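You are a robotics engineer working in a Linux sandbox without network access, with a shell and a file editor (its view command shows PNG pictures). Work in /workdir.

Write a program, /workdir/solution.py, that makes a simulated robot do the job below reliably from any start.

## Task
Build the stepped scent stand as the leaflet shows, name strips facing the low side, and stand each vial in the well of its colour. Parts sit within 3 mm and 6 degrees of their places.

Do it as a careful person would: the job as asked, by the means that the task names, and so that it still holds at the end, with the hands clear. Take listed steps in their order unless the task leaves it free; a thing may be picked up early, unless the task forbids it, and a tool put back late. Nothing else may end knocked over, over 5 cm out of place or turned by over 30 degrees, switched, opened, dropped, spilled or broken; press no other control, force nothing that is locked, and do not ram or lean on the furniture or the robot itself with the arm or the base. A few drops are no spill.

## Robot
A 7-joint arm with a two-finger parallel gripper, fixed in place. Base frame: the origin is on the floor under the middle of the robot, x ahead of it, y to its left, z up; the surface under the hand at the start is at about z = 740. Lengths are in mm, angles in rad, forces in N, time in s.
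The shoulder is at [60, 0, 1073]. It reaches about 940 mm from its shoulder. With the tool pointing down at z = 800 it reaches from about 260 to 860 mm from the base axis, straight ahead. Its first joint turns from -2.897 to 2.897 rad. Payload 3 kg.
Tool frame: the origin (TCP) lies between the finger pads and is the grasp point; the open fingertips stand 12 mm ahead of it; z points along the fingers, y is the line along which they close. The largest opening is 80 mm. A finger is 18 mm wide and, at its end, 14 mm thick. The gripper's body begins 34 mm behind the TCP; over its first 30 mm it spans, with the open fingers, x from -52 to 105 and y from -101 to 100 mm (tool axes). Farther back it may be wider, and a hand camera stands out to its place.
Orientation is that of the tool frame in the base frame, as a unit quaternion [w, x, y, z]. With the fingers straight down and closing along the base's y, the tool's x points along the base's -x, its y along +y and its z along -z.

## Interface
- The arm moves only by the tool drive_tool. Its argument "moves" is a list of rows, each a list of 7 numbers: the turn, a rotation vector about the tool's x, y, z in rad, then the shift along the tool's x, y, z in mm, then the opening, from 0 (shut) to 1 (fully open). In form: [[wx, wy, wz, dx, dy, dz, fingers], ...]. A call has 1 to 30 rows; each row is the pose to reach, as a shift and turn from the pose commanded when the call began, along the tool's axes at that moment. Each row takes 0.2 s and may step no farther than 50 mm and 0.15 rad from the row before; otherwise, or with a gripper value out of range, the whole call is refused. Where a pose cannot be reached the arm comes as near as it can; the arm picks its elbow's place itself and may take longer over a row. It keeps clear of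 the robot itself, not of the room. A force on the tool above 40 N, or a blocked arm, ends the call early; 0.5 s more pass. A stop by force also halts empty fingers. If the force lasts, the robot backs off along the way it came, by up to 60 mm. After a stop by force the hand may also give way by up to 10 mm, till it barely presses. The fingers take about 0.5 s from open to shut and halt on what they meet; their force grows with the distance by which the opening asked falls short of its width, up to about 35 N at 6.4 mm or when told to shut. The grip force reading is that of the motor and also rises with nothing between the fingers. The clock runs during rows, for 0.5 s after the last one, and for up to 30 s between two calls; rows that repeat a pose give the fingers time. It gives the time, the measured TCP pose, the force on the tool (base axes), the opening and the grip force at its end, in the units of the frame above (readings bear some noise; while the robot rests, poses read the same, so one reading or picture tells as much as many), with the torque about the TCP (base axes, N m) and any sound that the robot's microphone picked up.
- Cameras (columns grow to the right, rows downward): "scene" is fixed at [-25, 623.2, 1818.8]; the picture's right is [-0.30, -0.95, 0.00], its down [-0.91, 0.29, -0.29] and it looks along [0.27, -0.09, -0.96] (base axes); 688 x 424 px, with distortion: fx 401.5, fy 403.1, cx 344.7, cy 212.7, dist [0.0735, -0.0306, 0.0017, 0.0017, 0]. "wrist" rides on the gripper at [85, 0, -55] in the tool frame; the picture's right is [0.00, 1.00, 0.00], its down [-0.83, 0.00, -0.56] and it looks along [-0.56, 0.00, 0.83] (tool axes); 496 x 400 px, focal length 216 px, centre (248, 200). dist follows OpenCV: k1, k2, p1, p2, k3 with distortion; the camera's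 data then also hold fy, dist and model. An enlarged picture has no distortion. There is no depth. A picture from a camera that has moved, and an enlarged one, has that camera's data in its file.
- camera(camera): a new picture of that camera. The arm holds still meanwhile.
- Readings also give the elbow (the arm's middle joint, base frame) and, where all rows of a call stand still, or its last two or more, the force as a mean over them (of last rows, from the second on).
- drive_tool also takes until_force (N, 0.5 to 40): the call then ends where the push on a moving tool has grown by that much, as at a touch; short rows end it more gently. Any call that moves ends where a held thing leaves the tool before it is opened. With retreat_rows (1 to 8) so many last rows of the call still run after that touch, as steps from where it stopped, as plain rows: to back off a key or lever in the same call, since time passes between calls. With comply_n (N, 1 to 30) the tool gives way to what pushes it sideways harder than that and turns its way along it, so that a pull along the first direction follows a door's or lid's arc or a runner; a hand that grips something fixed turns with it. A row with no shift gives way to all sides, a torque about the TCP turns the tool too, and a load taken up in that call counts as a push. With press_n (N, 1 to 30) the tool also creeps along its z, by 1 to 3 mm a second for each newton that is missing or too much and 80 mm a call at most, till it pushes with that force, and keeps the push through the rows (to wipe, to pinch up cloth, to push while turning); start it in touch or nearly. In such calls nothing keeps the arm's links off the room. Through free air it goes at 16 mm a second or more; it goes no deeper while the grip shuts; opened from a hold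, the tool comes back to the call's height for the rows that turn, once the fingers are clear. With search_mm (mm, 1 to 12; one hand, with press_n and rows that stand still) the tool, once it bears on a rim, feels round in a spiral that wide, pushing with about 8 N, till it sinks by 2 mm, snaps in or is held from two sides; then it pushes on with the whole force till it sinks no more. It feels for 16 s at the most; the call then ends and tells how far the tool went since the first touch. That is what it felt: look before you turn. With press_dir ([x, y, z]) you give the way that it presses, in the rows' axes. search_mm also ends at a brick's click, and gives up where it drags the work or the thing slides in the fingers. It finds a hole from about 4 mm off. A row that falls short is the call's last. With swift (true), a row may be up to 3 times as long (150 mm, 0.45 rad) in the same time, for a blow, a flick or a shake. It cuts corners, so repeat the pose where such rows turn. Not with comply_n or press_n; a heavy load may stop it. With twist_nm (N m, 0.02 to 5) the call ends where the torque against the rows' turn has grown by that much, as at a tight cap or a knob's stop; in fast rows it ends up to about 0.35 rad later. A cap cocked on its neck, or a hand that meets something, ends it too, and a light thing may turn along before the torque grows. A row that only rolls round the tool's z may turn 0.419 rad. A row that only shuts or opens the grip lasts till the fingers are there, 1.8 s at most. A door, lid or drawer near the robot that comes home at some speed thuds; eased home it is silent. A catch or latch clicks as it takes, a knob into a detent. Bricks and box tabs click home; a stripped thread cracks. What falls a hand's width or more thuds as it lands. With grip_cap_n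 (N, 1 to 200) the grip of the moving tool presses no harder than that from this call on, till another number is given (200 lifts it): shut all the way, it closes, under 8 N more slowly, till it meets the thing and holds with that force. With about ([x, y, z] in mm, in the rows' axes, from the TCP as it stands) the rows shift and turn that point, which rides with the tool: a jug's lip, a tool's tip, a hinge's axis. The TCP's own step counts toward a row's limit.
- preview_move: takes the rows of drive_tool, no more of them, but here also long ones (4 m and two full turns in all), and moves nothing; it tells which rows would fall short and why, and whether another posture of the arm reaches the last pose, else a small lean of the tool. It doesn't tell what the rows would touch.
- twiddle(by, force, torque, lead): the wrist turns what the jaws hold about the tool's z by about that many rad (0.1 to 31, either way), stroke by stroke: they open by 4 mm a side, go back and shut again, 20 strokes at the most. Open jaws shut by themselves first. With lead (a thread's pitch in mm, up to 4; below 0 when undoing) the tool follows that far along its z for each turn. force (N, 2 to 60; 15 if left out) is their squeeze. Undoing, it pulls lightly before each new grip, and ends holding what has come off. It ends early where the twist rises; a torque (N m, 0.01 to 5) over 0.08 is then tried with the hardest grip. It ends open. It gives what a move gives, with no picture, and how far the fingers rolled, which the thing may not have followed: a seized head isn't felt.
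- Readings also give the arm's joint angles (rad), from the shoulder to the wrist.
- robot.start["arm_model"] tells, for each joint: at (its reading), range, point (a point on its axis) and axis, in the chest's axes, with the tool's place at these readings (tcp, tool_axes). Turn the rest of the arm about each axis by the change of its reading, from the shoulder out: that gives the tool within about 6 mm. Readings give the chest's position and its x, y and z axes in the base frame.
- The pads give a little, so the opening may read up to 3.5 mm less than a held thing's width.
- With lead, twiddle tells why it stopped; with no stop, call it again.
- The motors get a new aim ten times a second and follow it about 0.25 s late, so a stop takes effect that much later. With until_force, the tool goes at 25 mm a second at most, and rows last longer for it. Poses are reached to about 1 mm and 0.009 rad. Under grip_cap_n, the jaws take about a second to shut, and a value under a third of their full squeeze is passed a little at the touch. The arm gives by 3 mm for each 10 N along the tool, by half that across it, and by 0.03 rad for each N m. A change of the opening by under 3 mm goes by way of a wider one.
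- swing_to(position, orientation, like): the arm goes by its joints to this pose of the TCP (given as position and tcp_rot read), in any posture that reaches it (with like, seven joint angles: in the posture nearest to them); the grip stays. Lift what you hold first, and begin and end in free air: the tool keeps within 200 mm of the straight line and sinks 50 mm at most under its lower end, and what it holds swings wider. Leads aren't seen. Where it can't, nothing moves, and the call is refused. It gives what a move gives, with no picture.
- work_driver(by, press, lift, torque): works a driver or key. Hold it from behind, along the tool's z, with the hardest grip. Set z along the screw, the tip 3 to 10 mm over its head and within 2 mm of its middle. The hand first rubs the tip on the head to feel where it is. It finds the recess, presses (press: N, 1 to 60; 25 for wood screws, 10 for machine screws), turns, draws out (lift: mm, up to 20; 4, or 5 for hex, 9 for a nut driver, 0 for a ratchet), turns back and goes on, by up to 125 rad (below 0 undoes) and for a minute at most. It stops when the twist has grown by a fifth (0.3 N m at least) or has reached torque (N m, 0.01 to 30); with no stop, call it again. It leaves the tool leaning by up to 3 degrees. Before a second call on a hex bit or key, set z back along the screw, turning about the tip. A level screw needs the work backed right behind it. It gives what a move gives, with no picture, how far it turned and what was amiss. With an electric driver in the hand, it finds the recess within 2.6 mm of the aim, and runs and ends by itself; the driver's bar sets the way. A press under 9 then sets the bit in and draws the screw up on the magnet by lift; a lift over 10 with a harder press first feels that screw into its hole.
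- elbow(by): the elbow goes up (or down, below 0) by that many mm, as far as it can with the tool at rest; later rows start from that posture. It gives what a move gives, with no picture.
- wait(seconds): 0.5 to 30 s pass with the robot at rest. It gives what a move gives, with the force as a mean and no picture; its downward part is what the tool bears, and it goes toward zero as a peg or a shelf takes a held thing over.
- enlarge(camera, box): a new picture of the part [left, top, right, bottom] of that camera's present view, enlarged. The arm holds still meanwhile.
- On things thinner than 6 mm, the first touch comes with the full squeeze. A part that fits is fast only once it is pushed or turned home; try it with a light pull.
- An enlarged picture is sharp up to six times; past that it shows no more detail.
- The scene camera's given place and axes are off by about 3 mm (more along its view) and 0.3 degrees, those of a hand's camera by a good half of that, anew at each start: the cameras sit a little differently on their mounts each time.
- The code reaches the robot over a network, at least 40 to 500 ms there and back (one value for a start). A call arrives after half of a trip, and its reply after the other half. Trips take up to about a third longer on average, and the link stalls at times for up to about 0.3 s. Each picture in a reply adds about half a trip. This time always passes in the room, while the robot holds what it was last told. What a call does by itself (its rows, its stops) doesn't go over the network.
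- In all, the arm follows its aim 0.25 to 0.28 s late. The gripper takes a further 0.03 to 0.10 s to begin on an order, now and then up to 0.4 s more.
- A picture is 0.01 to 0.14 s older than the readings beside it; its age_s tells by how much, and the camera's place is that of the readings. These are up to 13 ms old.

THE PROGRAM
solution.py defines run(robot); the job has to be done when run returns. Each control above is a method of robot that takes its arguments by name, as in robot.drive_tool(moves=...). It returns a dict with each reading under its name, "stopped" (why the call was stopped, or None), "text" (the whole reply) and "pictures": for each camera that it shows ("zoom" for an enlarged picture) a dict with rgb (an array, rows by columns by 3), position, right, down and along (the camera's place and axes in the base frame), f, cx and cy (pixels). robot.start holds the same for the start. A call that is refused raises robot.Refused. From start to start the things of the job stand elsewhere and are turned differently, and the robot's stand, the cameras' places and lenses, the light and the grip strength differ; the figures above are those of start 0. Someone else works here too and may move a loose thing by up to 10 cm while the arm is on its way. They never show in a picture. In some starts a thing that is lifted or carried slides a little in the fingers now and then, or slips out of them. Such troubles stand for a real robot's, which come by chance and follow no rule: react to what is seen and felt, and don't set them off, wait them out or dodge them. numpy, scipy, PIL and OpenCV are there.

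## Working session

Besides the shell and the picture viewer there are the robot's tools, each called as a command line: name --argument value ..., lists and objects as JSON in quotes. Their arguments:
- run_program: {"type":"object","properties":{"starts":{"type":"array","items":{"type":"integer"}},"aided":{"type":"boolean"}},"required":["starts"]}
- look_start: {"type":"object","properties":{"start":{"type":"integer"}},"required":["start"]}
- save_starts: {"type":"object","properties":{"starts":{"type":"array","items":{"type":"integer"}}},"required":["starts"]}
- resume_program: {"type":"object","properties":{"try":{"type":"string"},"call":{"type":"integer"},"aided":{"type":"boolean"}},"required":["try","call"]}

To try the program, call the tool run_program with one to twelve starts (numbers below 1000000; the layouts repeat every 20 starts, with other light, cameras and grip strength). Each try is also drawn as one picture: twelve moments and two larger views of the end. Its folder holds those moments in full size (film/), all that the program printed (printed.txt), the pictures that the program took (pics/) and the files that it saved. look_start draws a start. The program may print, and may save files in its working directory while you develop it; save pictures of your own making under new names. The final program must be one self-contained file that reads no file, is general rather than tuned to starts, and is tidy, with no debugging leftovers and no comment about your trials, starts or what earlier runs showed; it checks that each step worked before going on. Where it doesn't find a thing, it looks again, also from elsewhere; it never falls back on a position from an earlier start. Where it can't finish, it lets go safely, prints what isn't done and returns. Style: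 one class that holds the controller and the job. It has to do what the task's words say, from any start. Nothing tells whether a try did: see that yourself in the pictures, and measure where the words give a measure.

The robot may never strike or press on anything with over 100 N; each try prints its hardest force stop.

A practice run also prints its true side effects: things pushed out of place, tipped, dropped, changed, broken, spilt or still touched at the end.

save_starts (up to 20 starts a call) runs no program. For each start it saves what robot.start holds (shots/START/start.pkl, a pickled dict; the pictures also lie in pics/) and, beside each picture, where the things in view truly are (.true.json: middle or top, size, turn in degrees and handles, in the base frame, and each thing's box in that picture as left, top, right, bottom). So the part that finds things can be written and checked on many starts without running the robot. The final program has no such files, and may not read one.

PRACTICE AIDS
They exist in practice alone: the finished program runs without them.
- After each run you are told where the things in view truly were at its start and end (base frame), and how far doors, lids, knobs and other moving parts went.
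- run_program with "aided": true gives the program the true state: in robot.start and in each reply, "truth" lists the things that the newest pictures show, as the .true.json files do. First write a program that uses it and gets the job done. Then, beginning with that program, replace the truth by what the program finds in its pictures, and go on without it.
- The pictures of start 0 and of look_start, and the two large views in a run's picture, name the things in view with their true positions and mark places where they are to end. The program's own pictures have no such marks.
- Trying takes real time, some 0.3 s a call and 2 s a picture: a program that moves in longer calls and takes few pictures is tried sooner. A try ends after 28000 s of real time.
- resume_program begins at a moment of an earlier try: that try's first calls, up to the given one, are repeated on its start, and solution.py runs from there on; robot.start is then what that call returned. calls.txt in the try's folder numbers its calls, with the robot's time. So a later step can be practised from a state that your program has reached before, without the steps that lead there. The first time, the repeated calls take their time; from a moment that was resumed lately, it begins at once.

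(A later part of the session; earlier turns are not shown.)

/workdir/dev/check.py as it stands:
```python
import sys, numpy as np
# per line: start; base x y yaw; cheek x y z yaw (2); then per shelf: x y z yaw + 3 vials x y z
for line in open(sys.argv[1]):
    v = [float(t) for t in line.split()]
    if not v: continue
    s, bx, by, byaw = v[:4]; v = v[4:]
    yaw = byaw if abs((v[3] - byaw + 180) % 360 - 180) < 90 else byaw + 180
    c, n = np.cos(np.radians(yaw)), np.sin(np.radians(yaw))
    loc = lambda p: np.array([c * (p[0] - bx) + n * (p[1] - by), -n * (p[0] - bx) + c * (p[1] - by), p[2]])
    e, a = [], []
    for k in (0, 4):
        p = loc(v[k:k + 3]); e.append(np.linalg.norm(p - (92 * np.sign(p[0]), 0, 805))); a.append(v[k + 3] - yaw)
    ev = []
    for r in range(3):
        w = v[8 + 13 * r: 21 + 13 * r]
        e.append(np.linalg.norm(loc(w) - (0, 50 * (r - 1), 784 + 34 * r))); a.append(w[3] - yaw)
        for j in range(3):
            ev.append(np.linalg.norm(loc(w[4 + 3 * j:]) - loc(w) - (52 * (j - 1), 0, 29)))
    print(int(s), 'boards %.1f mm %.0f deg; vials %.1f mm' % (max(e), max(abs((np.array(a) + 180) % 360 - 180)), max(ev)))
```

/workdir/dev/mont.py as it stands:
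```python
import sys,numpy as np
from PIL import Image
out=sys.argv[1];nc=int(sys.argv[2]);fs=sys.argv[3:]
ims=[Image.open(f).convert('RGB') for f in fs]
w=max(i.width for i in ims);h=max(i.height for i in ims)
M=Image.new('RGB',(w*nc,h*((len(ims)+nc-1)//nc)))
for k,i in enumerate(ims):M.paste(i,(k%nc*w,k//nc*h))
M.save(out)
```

run_program --starts '[400,401,402,403,404,405,406,407,408,409]'

```text
start 400: the program ran to its end; ended at 671 s after 414 calls; force stops 0; side effects: none; picture: runs/054_start400/film.png
truly, at the start (base frame, mm): slotted base middle [425.0, 536.0, 751.0], turned 52.0 degrees; stepped cheek middle [571.0, 470.0, 799.0], turned -49.0 degrees; stepped cheek middle [613.0, 422.0, 799.0], turned -49.0 degrees; base note shelf middle [175.0, 742.0, 748.0], turned 59.0 degrees; brown scent vial middle [533.0, 245.0, 772.0], turned -130.0 degrees; red scent vial middle [421.0, 316.0, 772.0], turned 63.0 degrees; black scent vial middle [243.0, 491.0, 772.0], turned -18.0 degrees; heart note shelf middle [45.0, 799.0, 748.0], turned -111.0 degrees; pink scent vial middle [635.0, 349.0, 772.0], turned 64.0 degrees; purple scent vial middle [491.0, 267.0, 772.0], turned -28.0 degrees; blue scent vial middle [561.0, 280.0, 772.0], turned 102.0 degrees; top note shelf middle [309.0, 662.0, 748.0], turned 38.0 degrees; yellow scent vial middle [723.0, 375.0, 772.0], turned -34.0 degrees; orange scent vial middle [368.0, 362.0, 772.0], turned -95.0 degrees; green scent vial middle [625.0, 282.0, 772.0], turned -109.0 degrees; cheek rack middle [592.0, 446.0, 749.0], turned -49.0 degrees
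truly, at the end (base frame, mm): slotted base middle [425.0, 536.0, 751.0], turned 52.0 degrees; stepped cheek middle [482.0, 609.0, 805.0], turned 52.0 degrees; stepped cheek middle [369.0, 464.0, 805.0], turned 52.0 degrees; base note shelf middle [465.0, 507.0, 784.0], turned 52.0 degrees; brown scent vial middle [433.0, 465.0, 813.0], turned 177.0 degrees; red scent vial middle [464.0, 507.0, 813.0], turned 11.0 degrees; black scent vial middle [496.0, 548.0, 813.0], turned -154.0 degrees; heart note shelf middle [425.0, 537.0, 818.0], turned 52.0 degrees; pink scent vial middle [394.0, 496.0, 847.0], turned -4.0 degrees; purple scent vial middle [426.0, 537.0, 847.0], turned -81.0 degrees; blue scent vial middle [458.0, 578.0, 847.0], turned 34.0 degrees; top note shelf middle [386.0, 568.0, 852.0], turned 52.0 degrees; yellow scent vial middle [354.0, 527.0, 881.0], turned 4.0 degrees; orange scent vial middle [386.0, 568.0, 881.0], turned -73.0 degrees; green scent vial middle [418.0, 609.0, 881.0], turned -87.0 degrees; cheek rack middle [592.0, 446.0, 749.0], turned -49.0 degrees
truly, parts that move: gift box right front ear turns from 90 (shut) to 0 (open) degrees: 0 at the start, 0 to 0 on the way, 0 at the end
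At the heart note shelf: not seen where it was: heart note shelf.
The stand is built and filled.

start 401: the program ran to its end; ended at 610 s after 387 calls; force stops 0; side effects: none; picture: runs/054_start401/film.png
truly, at the start (base frame, mm): slotted base middle [638.0, 276.0, 751.0], turned -49.0 degrees; stepped cheek middle [840.0, 160.0, 799.0], turned -29.0 degrees; stepped cheek middle [896.0, 129.0, 799.0], turned -29.0 degrees; base note shelf middle [429.0, 444.0, 748.0], turned 41.0 degrees; brown scent vial middle [748.0, -44.0, 772.0], turned 59.0 degrees; red scent vial middle [510.0, 156.0, 772.0], turned -129.0 degrees; black scent vial middle [804.0, -77.0, 772.0], turned -29.0 degrees; heart note shelf middle [357.0, 567.0, 748.0], turned -142.0 degrees; pink scent vial middle [747.0, 22.0, 772.0], turned 117.0 degrees; purple scent vial middle [687.0, 5.0, 772.0], turned 40.0 degrees; blue scent vial middle [831.0, -26.0, 772.0], turned -5.0 degrees; top note shelf middle [482.0, 375.0, 748.0], turned 39.0 degrees; yellow scent vial middle [802.0, 314.0, 772.0], turned 107.0 degrees; orange scent vial middle [615.0, 75.0, 772.0], turned -82.0 degrees; green scent vial middle [448.0, 213.0, 772.0], turned 162.0 degrees
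truly, at the end (base frame, mm): slotted base middle [638.0, 276.0, 751.0], turned -49.0 degrees; stepped cheek middle [578.0, 346.0, 805.0], turned 131.0 degrees; stepped cheek middle [698.0, 207.0, 805.0], turned 131.0 degrees; base note shelf middle [676.0, 309.0, 784.0], turned 131.0 degrees; brown scent vial middle [709.0, 269.0, 813.0], turned -111.0 degrees; red scent vial middle [675.0, 309.0, 813.0], turned 1.0 degrees; black scent vial middle [642.0, 348.0, 813.0], turned -168.0 degrees; heart note shelf middle [639.0, 277.0, 818.0], turned 131.0 degrees; pink scent vial middle [673.0, 237.0, 847.0], turned 158.0 degrees; purple scent vial middle [639.0, 277.0, 847.0], turned 81.0 degrees; blue scent vial middle [604.0, 316.0, 847.0], turned 35.0 degrees; top note shelf middle [601.0, 244.0, 852.0], turned 131.0 degrees; yellow scent vial middle [635.0, 205.0, 881.0], turned 103.0 degrees; orange scent vial middle [601.0, 245.0, 881.0], turned -86.0 degrees; green scent vial middle [567.0, 283.0, 881.0], turned 158.0 degrees; leaflet middle [798.0, 541.0, 873.0], turned -43.0 degrees
The stand is built and filled.

start 402: the program ran to its end; ended at 601 s after 385 calls; force stops 0; side effects: none; picture: runs/054_start402/film.png
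truly, at the start (base frame, mm): slotted base middle [436.0, 414.0, 751.0], turned 53.0 degrees; stepped cheek middle [594.0, 258.0, 799.0], turned -46.0 degrees; stepped cheek middle [639.0, 212.0, 799.0], turned -46.0 degrees; base note shelf middle [249.0, 580.0, 748.0], turned 51.0 degrees; brown scent vial middle [547.0, 41.0, 772.0], turned -119.0 degrees; red scent vial middle [296.0, 273.0, 772.0], turned -17.0 degrees; black scent vial middle [160.0, 429.0, 772.0], turned -105.0 degrees; heart note shelf middle [46.0, 630.0, 748.0], turned -123.0 degrees; pink scent vial middle [478.0, 111.0, 772.0], turned -146.0 degrees; purple scent vial middle [378.0, 235.0, 772.0], turned -50.0 degrees; blue scent vial middle [464.0, 7.0, 772.0], turned -132.0 degrees; top note shelf middle [305.0, 487.0, 748.0], turned 44.0 degrees; yellow scent vial middle [566.0, 311.0, 772.0], turned 167.0 degrees; orange scent vial middle [621.0, 109.0, 772.0], turned -94.0 degrees; green scent vial middle [560.0, -12.0, 772.0], turned 143.0 degrees; votive middle [-44.0, 677.0, 754.0], turned -45.0 degrees
truly, at the end (base frame, mm): slotted base middle [436.0, 414.0, 751.0], turned 53.0 degrees; stepped cheek middle [491.0, 488.0, 805.0], turned 53.0 degrees; stepped cheek middle [381.0, 341.0, 805.0], turned 53.0 degrees; base note shelf middle [476.0, 385.0, 784.0], turned 53.0 degrees; brown scent vial middle [444.0, 343.0, 813.0], turned -141.0 degrees; red scent vial middle [476.0, 385.0, 813.0], turned -84.0 degrees; black scent vial middle [506.0, 426.0, 813.0], turned 158.0 degrees; heart note shelf middle [437.0, 414.0, 818.0], turned 53.0 degrees; pink scent vial middle [406.0, 373.0, 847.0], turned 162.0 degrees; purple scent vial middle [437.0, 414.0, 847.0],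 turned -133.0 degrees; blue scent vial middle [468.0, 456.0, 847.0], turned -168.0 degrees; top note shelf middle [396.0, 444.0, 852.0], turned 53.0 degrees; yellow scent vial middle [366.0, 403.0, 881.0], turned -170.0 degrees; orange scent vial middle [397.0, 445.0, 881.0], turned -55.0 degrees; green scent vial middle [427.0, 487.0, 881.0], turned -149.0 degrees; leaflet middle [685.0, 565.0, 873.0], turned -45.0 degrees
The stand is built and filled.

start 403: the program ran to its end; ended at 695 s after 414 calls; force stops 0; side effects: none; picture: runs/054_start403/film.png
truly, at the start (base frame, mm): slotted base middle [494.0, 567.0, 751.0], turned -142.0 degrees; stepped cheek middle [615.0, 363.0, 799.0], turned -17.0 degrees; stepped cheek middle [676.0, 345.0, 799.0], turned -17.0 degrees; base note shelf middle [328.0, 716.0, 748.0], turned 46.0 degrees; brown scent vial middle [484.0, 308.0, 772.0], turned 101.0 degrees; red scent vial middle [377.0, 397.0, 772.0], turned 65.0 degrees; black scent vial middle [304.0, 482.0, 772.0], turned 131.0 degrees; heart note shelf middle [237.0, 841.0, 748.0], turned 7.0 degrees; pink scent vial middle [431.0, 325.0, 772.0], turned 138.0 degrees; purple scent vial middle [784.0, 440.0, 772.0], turned -21.0 degrees; blue scent vial middle [509.0, 232.0, 772.0], turned 48.0 degrees; top note shelf middle [314.0, 602.0, 748.0], turned 45.0 degrees; yellow scent vial middle [466.0, 210.0, 772.0], turned 128.0 degrees; orange scent vial middle [587.0, 156.0, 772.0], turned 88.0 degrees; green scent vial middle [695.0, 220.0, 772.0], turned 177.0 degrees; cheek rack middle [645.0, 354.0, 749.0], turned -17.0 degrees
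truly, at the end (base frame, mm): slotted base middle [494.0, 567.0, 751.0], turned -142.0 degrees; stepped cheek middle [421.0, 511.0, 805.0], turned 38.0 degrees; stepped cheek middle [566.0, 624.0, 805.0], turned 38.0 degrees; base note shelf middle [524.0, 528.0, 784.0], turned 38.0 degrees; brown scent vial middle [484.0, 497.0, 813.0], turned 33.0 degrees; red scent vial middle [524.0, 528.0, 813.0], turned -18.0 degrees; black scent vial middle [565.0, 560.0, 813.0], turned -130.0 degrees; heart note shelf middle [494.0, 567.0, 818.0], turned 38.0 degrees; pink scent vial middle [454.0, 535.0, 847.0], turned 55.0 degrees; purple scent vial middle [494.0, 567.0, 847.0], turned 77.0 degrees; blue scent vial middle [536.0, 599.0, 847.0], turned -20.0 degrees; top note shelf middle [463.0, 607.0, 852.0], turned 38.0 degrees; yellow scent vial middle [423.0, 576.0, 881.0], turned 151.0 degrees; orange scent vial middle [464.0, 608.0, 881.0], turned 126.0 degrees; green scent vial middle [505.0, 639.0, 881.0], turned -145.0 degrees; cheek rack middle [645.0, 354.0, 749.0], turned -17.0 degrees
truly, parts that move: gift box right front ear turns from 90 (shut) to 0 (open) degrees: 0 at the start, 0 to 0 on the way, 0 at the end; gift box right back ear turns from 90 (shut) to 0 (open) degrees: 0 at the start, 0 to 0 on the way, 0 at the end; gift box right side turns from 90 (shut) to 0 (open) degrees: 0 at the start, 0 to 0 on the way, 0 at the end
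At the first cheek: the first cheek does not go in.
The stand is built and filled.

start 404: the program ran to its end; ended at 636 s after 389 calls; force stops 0; side effects: none; picture: runs/054_start404/film.png
truly, at the start (base frame, mm): slotted base middle [259.0, 484.0, 751.0], turned -51.0 degrees; stepped cheek middle [417.0, 349.0, 799.0], turned -45.0 degrees; stepped cheek middle [462.0, 303.0, 799.0], turned -45.0 degrees; base note shelf middle [148.0, 761.0, 748.0], turned 46.0 degrees; brown scent vial middle [203.0, 299.0, 772.0], turned -162.0 degrees; red scent vial middle [278.0, 275.0, 772.0], turned 104.0 degrees; black scent vial middle [126.0, 405.0, 772.0], turned 141.0 degrees; heart note shelf middle [29.0, 778.0, 748.0], turned 65.0 degrees; pink scent vial middle [546.0, 293.0, 772.0], turned -165.0 degrees; purple scent vial middle [376.0, 554.0, 772.0], turned -47.0 degrees; blue scent vial middle [342.0, 223.0, 772.0], turned -101.0 degrees; top note shelf middle [123.0, 618.0, 748.0], turned 47.0 degrees; yellow scent vial middle [477.0, 243.0, 772.0], turned 155.0 degrees; orange scent vial middle [255.0, 228.0, 772.0], turned 6.0 degrees; green scent vial middle [157.0, 359.0, 772.0], turned 149.0 degrees; leaflet middle [489.0, 645.0, 873.0], turned -41.0 degrees
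truly, at the end (base frame, mm): slotted base middle [259.0, 484.0, 751.0], turned -51.0 degrees; stepped cheek middle [317.0, 412.0, 805.0], turned 129.0 degrees; stepped cheek middle [202.0, 555.0, 805.0], turned 129.0 degrees; base note shelf middle [299.0, 515.0, 784.0], turned 129.0 degrees; brown scent vial middle [332.0, 474.0, 813.0], turned 132.0 degrees; red scent vial middle [298.0, 514.0, 813.0], turned 173.0 degrees; black scent vial middle [266.0, 555.0, 813.0], turned -16.0 degrees; heart note shelf middle [260.0, 484.0, 818.0], turned 129.0 degrees; pink scent vial middle [293.0, 443.0, 847.0], turned -157.0 degrees; purple scent vial middle [260.0, 484.0, 847.0], turned -69.0 degrees; blue scent vial middle [228.0, 525.0, 847.0], turned 103.0 degrees; top note shelf middle [220.0, 453.0, 852.0], turned 129.0 degrees; yellow scent vial middle [253.0, 413.0, 881.0], turned -166.0 degrees; orange scent vial middle [221.0, 453.0, 881.0], turned 45.0 degrees; green scent vial middle [188.0, 494.0, 881.0], turned -172.0 degrees; leaflet middle [489.0, 645.0, 873.0], turned -41.0 degrees
The stand is built and filled.

start 405: the program ran to its end; ended at 862 s after 446 calls; force stops 0; side effects: none; picture: runs/054_start405/film.png
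truly, at the start (base frame, mm): slotted base middle [602.0, 417.0, 751.0], turned 145.0 degrees; stepped cheek middle [776.0, 307.0, 799.0], turned -27.0 degrees; stepped cheek middle [833.0, 278.0, 799.0], turned -27.0 degrees; base note shelf middle [356.0, 554.0, 748.0], turned -124.0 degrees; brown scent vial middle [543.0, 210.0, 772.0], turned -117.0 degrees; red scent vial middle [584.0, 94.0, 772.0], turned -81.0 degrees; black scent vial middle [655.0, 112.0, 772.0], turned 159.0 degrees; heart note shelf middle [276.0, 675.0, 748.0], turned -109.0 degrees; pink scent vial middle [842.0, 141.0, 772.0], turned -171.0 degrees; purple scent vial middle [497.0, 320.0, 772.0], turned -54.0 degrees; blue scent vial middle [659.0, 172.0, 772.0], turned -155.0 degrees; top note shelf middle [431.0, 504.0, 748.0], turned 42.0 degrees; yellow scent vial middle [916.0, 242.0, 772.0], turned 165.0 degrees; orange scent vial middle [447.0, 367.0, 772.0], turned -124.0 degrees; green scent vial middle [606.0, 203.0, 772.0], turned 86.0 degrees
truly, at the end (base frame, mm): slotted base middle [602.0, 417.0, 751.0], turned 145.0 degrees; stepped cheek middle [677.0, 365.0, 805.0], turned -35.0 degrees; stepped cheek middle [527.0, 470.0, 805.0], turned -35.0 degrees; base note shelf middle [574.0, 377.0, 784.0], turned -35.0 degrees; brown scent vial middle [532.0, 407.0, 813.0], turned 117.0 degrees; red scent vial middle [574.0, 378.0, 813.0], turned 169.0 degrees; black scent vial middle [617.0, 347.0, 813.0], turned 47.0 degrees; heart note shelf middle [602.0, 417.0, 818.0], turned -35.0 degrees; pink scent vial middle [559.0, 447.0, 847.0], turned -115.0 degrees; purple scent vial middle [602.0, 417.0, 847.0], turned 136.0 degrees; blue scent vial middle [645.0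, 388.0, 847.0], turned 81.0 degrees; top note shelf middle [631.0, 459.0, 852.0], turned -35.0 degrees; yellow scent vial middle [588.0, 489.0, 881.0], turned 85.0 degrees; orange scent vial middle [631.0, 459.0, 881.0], turned -128.0 degrees; green scent vial middle [674.0, 430.0, 881.0], turned 111.0 degrees; cheek rack middle [805.0, 293.0, 749.0], turned -27.0 degrees
At the heart note shelf: the heart note shelf slipped out.
The stand is built and filled.

start 406: the program ran to its end; ended at 932 s after 527 calls; force stops 0; side effects: none; picture: runs/054_start406/film.png
truly, at the start (base frame, mm): slotted base middle [472.0, 501.0, 751.0], turned -45.0 degrees; stepped cheek middle [674.0, 448.0, 799.0], turned -61.0 degrees; stepped cheek middle [705.0, 392.0, 799.0], turned -61.0 degrees; base note shelf middle [278.0, 712.0, 748.0], turned 38.0 degrees; brown scent vial middle [314.0, 485.0, 772.0], turned -132.0 degrees; red scent vial middle [601.0, 630.0, 772.0], turned 136.0 degrees; black scent vial middle [755.0, 332.0, 772.0], turned 10.0 degrees; heart note shelf middle [164.0, 739.0, 748.0], turned -148.0 degrees; pink scent vial middle [391.0, 336.0, 772.0], turned -168.0 degrees; purple scent vial middle [527.0, 314.0, 772.0], turned 108.0 degrees; blue scent vial middle [584.0, 229.0, 772.0], turned -92.0 degrees; top note shelf middle [328.0, 614.0, 748.0], turned -151.0 degrees; yellow scent vial middle [574.0, 125.0, 772.0], turned -25.0 degrees; orange scent vial middle [648.0, 178.0, 772.0], turned 7.0 degrees; green scent vial middle [636.0, 567.0, 772.0], turned -103.0 degrees
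truly, at the end (base frame, mm): slotted base middle [470.0, 497.0, 751.0], turned -44.0 degrees; stepped cheek middle [405.0, 562.0, 805.0], turned 136.0 degrees; stepped cheek middle [536.0, 433.0, 805.0], turned 136.0 degrees; base note shelf middle [506.0, 533.0, 784.0], turned 136.0 degrees; brown scent vial middle [543.0, 497.0, 813.0], turned 179.0 degrees; red scent vial middle [505.0, 533.0, 813.0], turned -43.0 degrees; black scent vial middle [468.0, 570.0, 813.0], turned -135.0 degrees; heart note shelf middle [471.0, 498.0, 818.0], turned 136.0 degrees; pink scent vial middle [509.0, 461.0, 847.0], turned -168.0 degrees; purple scent vial middle [472.0, 497.0, 847.0], turned 78.0 degrees; blue scent vial middle [434.0, 534.0, 847.0], turned -76.0 degrees; top note shelf middle [436.0, 462.0, 852.0], turned 136.0 degrees; yellow scent vial middle [473.0, 425.0, 881.0], turned 6.0 degrees; orange scent vial middle [436.0, 462.0, 881.0], turned 39.0 degrees; green scent vial middle [399.0, 498.0, 881.0], turned -84.0 degrees; leaflet middle [663.0, 753.0, 873.0], turned -47.0 degrees
At the top note shelf: the brown vial slipped out.
At the top note shelf: the arm was stopped on its way up.
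At the top note shelf: not seen where it was: top note shelf.
At the purple vial: the purple vial slipped out.
At the black vial: the black vial slipped out.
The stand is built and filled.

start 407: the program ran to its end; ended at 627 s after 386 calls; force stops 0; side effects: none; picture: runs/054_start407/film.png
truly, at the start (base frame, mm): slotted base middle [474.0, 317.0, 751.0], turned 36.0 degrees; stepped cheek middle [759.0, 247.0, 799.0], turned -36.0 degrees; stepped cheek middle [811.0, 209.0, 799.0], turned -36.0 degrees; base note shelf middle [351.0, 537.0, 748.0], turned 45.0 degrees; brown scent vial middle [683.0, 114.0, 772.0], turned -68.0 degrees; red scent vial middle [747.0, 80.0, 772.0], turned -35.0 degrees; black scent vial middle [590.0, 26.0, 772.0], turned 59.0 degrees; heart note shelf middle [272.0, 617.0, 748.0], turned -156.0 degrees; pink scent vial middle [664.0, 299.0, 772.0], turned 171.0 degrees; purple scent vial middle [551.0, 481.0, 772.0], turned 109.0 degrees; blue scent vial middle [709.0, 4.0, 772.0], turned 127.0 degrees; top note shelf middle [401.0, 458.0, 748.0], turned 43.0 degrees; yellow scent vial middle [587.0, 216.0, 772.0], turned 103.0 degrees; orange scent vial middle [898.0, 181.0, 772.0], turned 105.0 degrees; green scent vial middle [655.0, 442.0, 772.0], turned -60.0 degrees
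truly, at the end (base frame, mm): slotted base middle [475.0, 317.0, 751.0], turned 36.0 degrees; stepped cheek middle [400.0, 263.0, 805.0], turned 36.0 degrees; stepped cheek middle [549.0, 370.0, 805.0], turned 36.0 degrees; base note shelf middle [503.0, 277.0, 784.0], turned 36.0 degrees; brown scent vial middle [461.0, 247.0, 813.0], turned 28.0 degrees; red scent vial middle [503.0, 277.0, 813.0], turned 91.0 degrees; black scent vial middle [546.0, 307.0, 813.0], turned 18.0 degrees; heart note shelf middle [475.0, 317.0, 818.0], turned 36.0 degrees; pink scent vial middle [433.0, 286.0, 847.0], turned 86.0 degrees; purple scent vial middle [476.0, 317.0, 847.0], turned -66.0 degrees; blue scent vial middle [518.0, 346.0, 847.0], turned 73.0 degrees; top note shelf middle [446.0, 358.0, 852.0], turned 35.0 degrees; yellow scent vial middle [404.0, 328.0, 881.0], turned 138.0 degrees; orange scent vial middle [445.0, 357.0, 881.0], turned -55.0 degrees; green scent vial middle [489.0, 388.0, 881.0], turned -70.0 degrees
The stand is built and filled.

start 408: the program ran to its end; ended at 698 s after 407 calls; force stops 0; side effects: none; picture: runs/054_start408/film.png
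truly, at the start (base frame, mm): slotted base middle [577.0, 390.0, 751.0], turned 53.0 degrees; stepped cheek middle [749.0, 270.0, 799.0], turned -31.0 degrees; stepped cheek middle [804.0, 237.0, 799.0], turned -31.0 degrees; base note shelf middle [358.0, 547.0, 748.0], turned 54.0 degrees; brown scent vial middle [525.0, 206.0, 772.0], turned 86.0 degrees; red scent vial middle [668.0, -28.0, 772.0], turned 103.0 degrees; black scent vial middle [338.0, 303.0, 772.0], turned -93.0 degrees; heart note shelf middle [240.0, 662.0, 748.0], turned -146.0 degrees; pink scent vial middle [450.0, 290.0, 772.0], turned -169.0 degrees; purple scent vial middle [694.0, 14.0, 772.0], turned -22.0 degrees; blue scent vial middle [392.0, 282.0, 772.0], turned 145.0 degrees; top note shelf middle [441.0, 507.0, 748.0], turned 49.0 degrees; yellow scent vial middle [443.0, 234.0, 772.0], turned 44.0 degrees; orange scent vial middle [615.0, 174.0, 772.0], turned -60.0 degrees; green scent vial middle [346.0, 395.0, 772.0], turned -113.0 degrees
truly, at the end (base frame, mm): slotted base middle [577.0, 390.0, 751.0], turned 53.0 degrees; stepped cheek middle [522.0, 317.0, 805.0], turned 53.0 degrees; stepped cheek middle [632.0, 464.0, 805.0], turned 53.0 degrees; base note shelf middle [617.0, 361.0, 784.0], turned 53.0 degrees; brown scent vial middle [586.0, 320.0, 813.0], turned 80.0 degrees; red scent vial middle [617.0, 361.0, 813.0], turned 95.0 degrees; black scent vial middle [648.0, 403.0, 813.0], turned -176.0 degrees; heart note shelf middle [578.0, 390.0, 818.0], turned 53.0 degrees; pink scent vial middle [547.0, 349.0, 847.0], turned -101.0 degrees; purple scent vial middle [578.0, 390.0, 847.0], turned -59.0 degrees; blue scent vial middle [609.0, 432.0,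 847.0], turned 64.0 degrees; top note shelf middle [538.0, 420.0, 852.0], turned 53.0 degrees; yellow scent vial middle [507.0, 379.0, 881.0], turned 52.0 degrees; orange scent vial middle [538.0, 421.0, 881.0], turned -37.0 degrees; green scent vial middle [569.0, 462.0, 881.0], turned -134.0 degrees; cheek rack middle [777.0, 253.0, 749.0], turned -31.0 degrees
truly, parts that move: gift box right back ear turns from 90 (shut) to 0 (open) degrees: 0 at the start, 0 to 0 on the way, 0 at the end; gift box right lid wing turns from 90 (shut) to 0 (open) degrees: 0 at the start, 0 to 0 on the way, 0 at the end
At the heart note shelf: not seen where it was: heart note shelf.
The stand is built and filled.

start 409: the program ran to its end; ended at 830 s after 444 calls; force stops 0; side effects: none; picture: runs/054_start409/film.png
truly, at the start (base frame, mm): slotted base middle [710.0, 393.0, 751.0], turned 44.0 degrees; stepped cheek middle [799.0, 270.0, 799.0], turned -35.0 degrees; stepped cheek middle [852.0, 233.0, 799.0], turned -35.0 degrees; base note shelf middle [481.0, 561.0, 748.0], turned 57.0 degrees; brown scent vial middle [703.0, 129.0, 772.0], turned -171.0 degrees; red scent vial middle [843.0, 78.0, 772.0], turned -59.0 degrees; black scent vial middle [633.0, 143.0, 772.0], turned 120.0 degrees; heart note shelf middle [395.0, 679.0, 748.0], turned -112.0 degrees; pink scent vial middle [575.0, 188.0, 772.0], turned 10.0 degrees; purple scent vial middle [922.0, 163.0, 772.0], turned 116.0 degrees; blue scent vial middle [716.0, 60.0, 772.0], turned 37.0 degrees; top note shelf middle [573.0, 504.0, 748.0], turned -136.0 degrees; yellow scent vial middle [542.0, 347.0, 772.0], turned 164.0 degrees; orange scent vial middle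 [767.0, 103.0, 772.0], turned -4.0 degrees; green scent vial middle [584.0, 245.0, 772.0], turned 23.0 degrees
truly, at the end (base frame, mm): slotted base middle [710.0, 393.0, 751.0], turned 44.0 degrees; stepped cheek middle [645.0, 329.0, 805.0], turned -136.0 degrees; stepped cheek middle [777.0, 457.0, 805.0], turned -136.0 degrees; base note shelf middle [676.0, 428.0, 784.0], turned -136.0 degrees; brown scent vial middle [714.0, 464.0, 813.0], turned 127.0 degrees; red scent vial middle [677.0, 428.0, 813.0], turned -105.0 degrees; black scent vial middle [639.0, 392.0, 813.0], turned -96.0 degrees; heart note shelf middle [711.0, 392.0, 818.0], turned -136.0 degrees; pink scent vial middle [748.0, 429.0, 847.0], turned 113.0 degrees; purple scent vial middle [711.0, 393.0, 847.0], turned 55.0 degrees; blue scent vial middle [674.0, 357.0, 847.0], turned 171.0 degrees; top note shelf middle [746.0, 357.0, 852.0], turned -136.0 degrees; yellow scent vial middle [784.0, 393.0, 881.0], turned -32.0 degrees; orange scent vial middle [746.0, 357.0, 881.0], turned 10.0 degrees; green scent vial middle [709.0, 321.0, 881.0], turned 21.0 degrees; leaflet middle [814.0, 662.0, 873.0], turned -43.0 degrees
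The stand is built and filled.
```

```bash
cd /workdir && cat > dev/r054.txt <<'EOF'
400 425 536 52 482 609 805 52 369 464 805 52 465 507 784 52 433 465 813 464 507 813 496 548 813 425 537 818 52 394 496 847 426 537 847 458 578 847 386 568 852 52 354 527 881 386 568 881 418 609 881
401 638 276 -49 578 346 805 131 698 207 805 131 676 309 784 131 709 269 813 675 309 813 642 348 813 639 277 818 131 673 237 847 639 277 847 604 316 847 601 244 852 131 635 205 881 601 245 881 567 283 881
402 436 414 53 491 488 805 53 381 341 805 53 476 385 784 53 444 343 813 476 385 813 506 426 813 437 414 818 53 406 373 847 437 414 847 468 456 847 396 444 852 53 366 403 881 397 445 881 427 487 881
403 494 567 -142 421 511 805 38 566 624 805 38 524 528 784 38 484 497 813 524 528 813 565 560 813 494 567 818 38 454 535 847 494 567 847 536 599 847 463 607 852 38 423 576 881 464 608 881 505 639 881
404 259 484 -51 317 412 805 129 202 555 805 129 299 515 784 129 332 474 813 298 514 813 266 555 813 260 484 818 129 293 443 847 260 484 847 228 525 847 220 453 852 129 253 413 881 221 453 881 188 494 881
405 602 417 145 677 365 805 -35 527 470 805 -35 574 377 784 -35 532 407 813 574 378 813 617 347 813 602 417 818 -35 559 447 847 602 417 847 645 388 847 631 459 852 -35 588 489 881 631 459 881 674 430 881
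406 470 497 -44 405 562 805 136 536 433 805 136 506 533 784 136 543 497 813 505 533 813 468 570 813 471 498 818 136 509 461 847 472 497 847 434 534 847 436 462 852 136 473 425 881 436 462 881 399 498 881
407 475 317 36 400 263 805 36 549 370 805 36 503 277 784 36 461 247 813 503 277 813 546 307 813 475 317 818 36 433 286 847 476 317 847 518 346 847 446 358 852 35 404 328 881 445 357 881 489 388 881
408 577 390 53 522 317 805 53 632 464 805 53 617 361 784 53 586 320 813 617 361 813 648 403 813 578 390 818 53 547 349 847 578 390 847 609 432 847 538 420 852 53 507 379 881 538 421 881 569 462 881
409 710 393 44 645 329 805 -136 777 457 805 -136 676 428 784 -136 714 464 813 677 428 813 639 392 813 711 392 818 -136 748 429 847 711 393 847 674 357 847 746 357 852 -136 784 393 881 746 357 881 709 321 881
EOF
python3 dev/check.py dev/r054.txt; cmp solution.py dev/keep/final8.py && cmp solution.py runs/054_start409/solution.py && echo same; cat runs/05[34]_start*/printed.txt | sed 's/^At the [a-z ]*: //' | sort | uniq -c; python3 dev/mont.py /tmp/m.png 4 $(for s in 400 401 402 403 404 405 406 407 408 409; do ls runs/054_start$s/pics/*wrist.png | tail -2 | head -1; done); sed -n 1,30p solution.py
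```

```text
400 boards 1.9 mm 0 deg; vials 1.0 mm
401 boards 1.4 mm 0 deg; vials 1.3 mm
402 boards 1.1 mm 0 deg; vials 1.5 mm
403 boards 0.9 mm 0 deg; vials 1.4 mm
404 boards 1.2 mm 0 deg; vials 1.4 mm
405 boards 1.2 mm 0 deg; vials 1.0 mm
406 boards 1.6 mm 0 deg; vials 1.4 mm
407 boards 1.5 mm 1 deg; vials 1.8 mm
408 boards 1.1 mm 0 deg; vials 1.0 mm
409 boards 1.4 mm 0 deg; vials 1.2 mm
same
     20 The stand is built and filled.
      1 not seen where it was: base note shelf.
      2 not seen where it was: heart note shelf.
      1 not seen where it was: top note shelf.
      1 the arm was stopped on its way up.
      1 the black vial slipped out.
      1 the brown vial slipped out.
      1 the first cheek does not go in.
      2 the heart note shelf slipped out.
      2 the purple vial slipped out.
      2 the top note shelf slipped out.
"""Builds the stepped scent stand and stands each vial in the well of its colour.

Lengths are in mm and angles in rad. A pose is a 4 x 4 matrix. A part's frame has its
origin under the middle of its foot; in the stand's frame the low side is -y.
"""
from contextlib import suppress
from functools import lru_cache
from itertools import islice, product
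from types import SimpleNamespace as Record

import cv2
import numpy as np
from scipy import fft, ndimage
from scipy.optimize import linear_sum_assignment
from scipy.spatial import ConvexHull
from scipy.spatial.transform import Rotation

DEG = np.pi / 180
X, Y, Z = np.eye(3)


# ---------------------------------------------------------------- poses and solids

def pose(shift=(0, 0, 0), turn=(0, 0, 0)):
    out = np.eye(4)
    out[:3, :3] = cv2.Rodrigues(np.array(turn, float))[0]
    out[:3, 3] = shift
    return out
```

View /tmp/m.png

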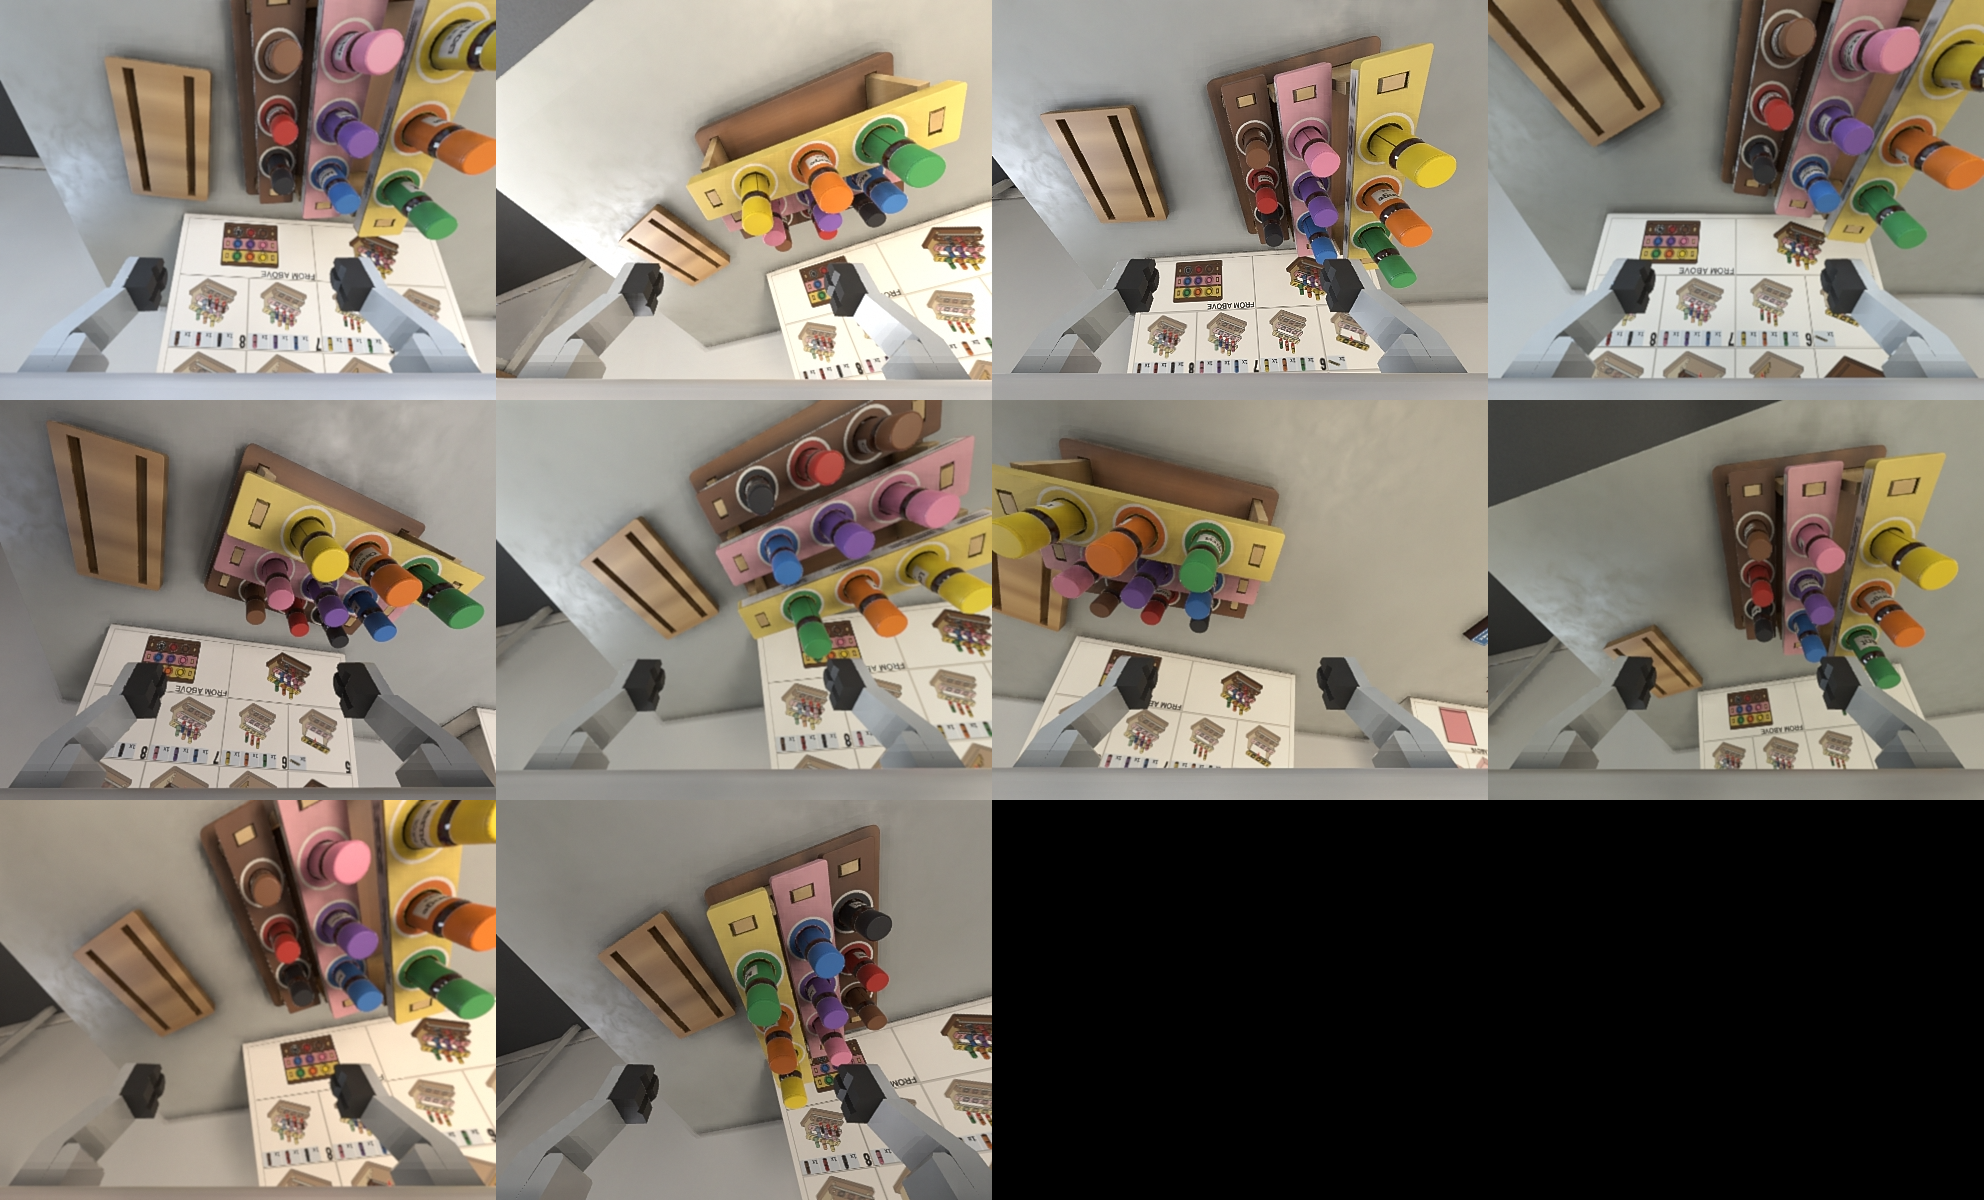

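View /workdir/runs/054_start406/film.png

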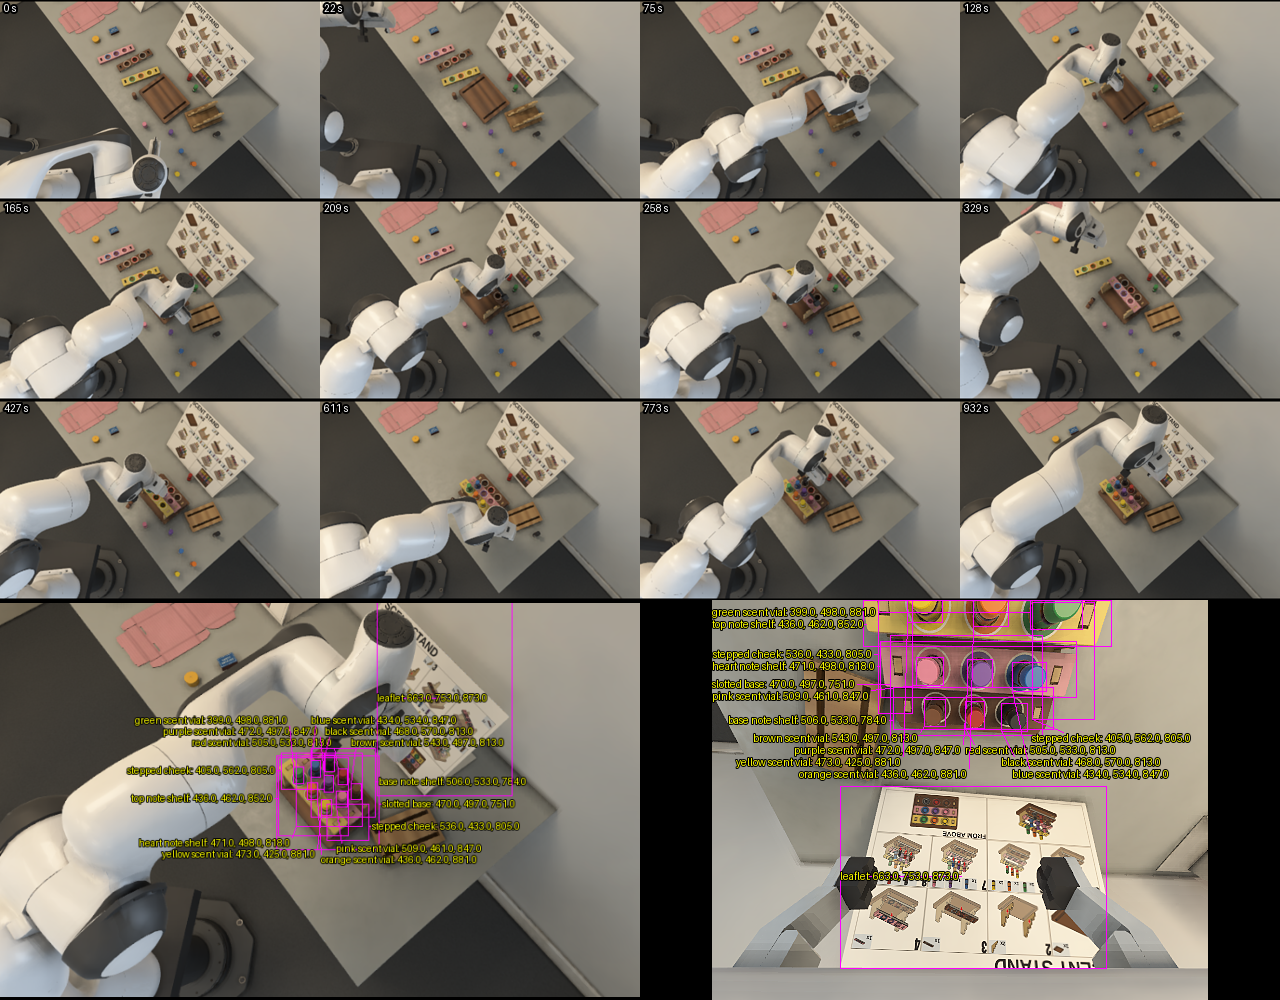

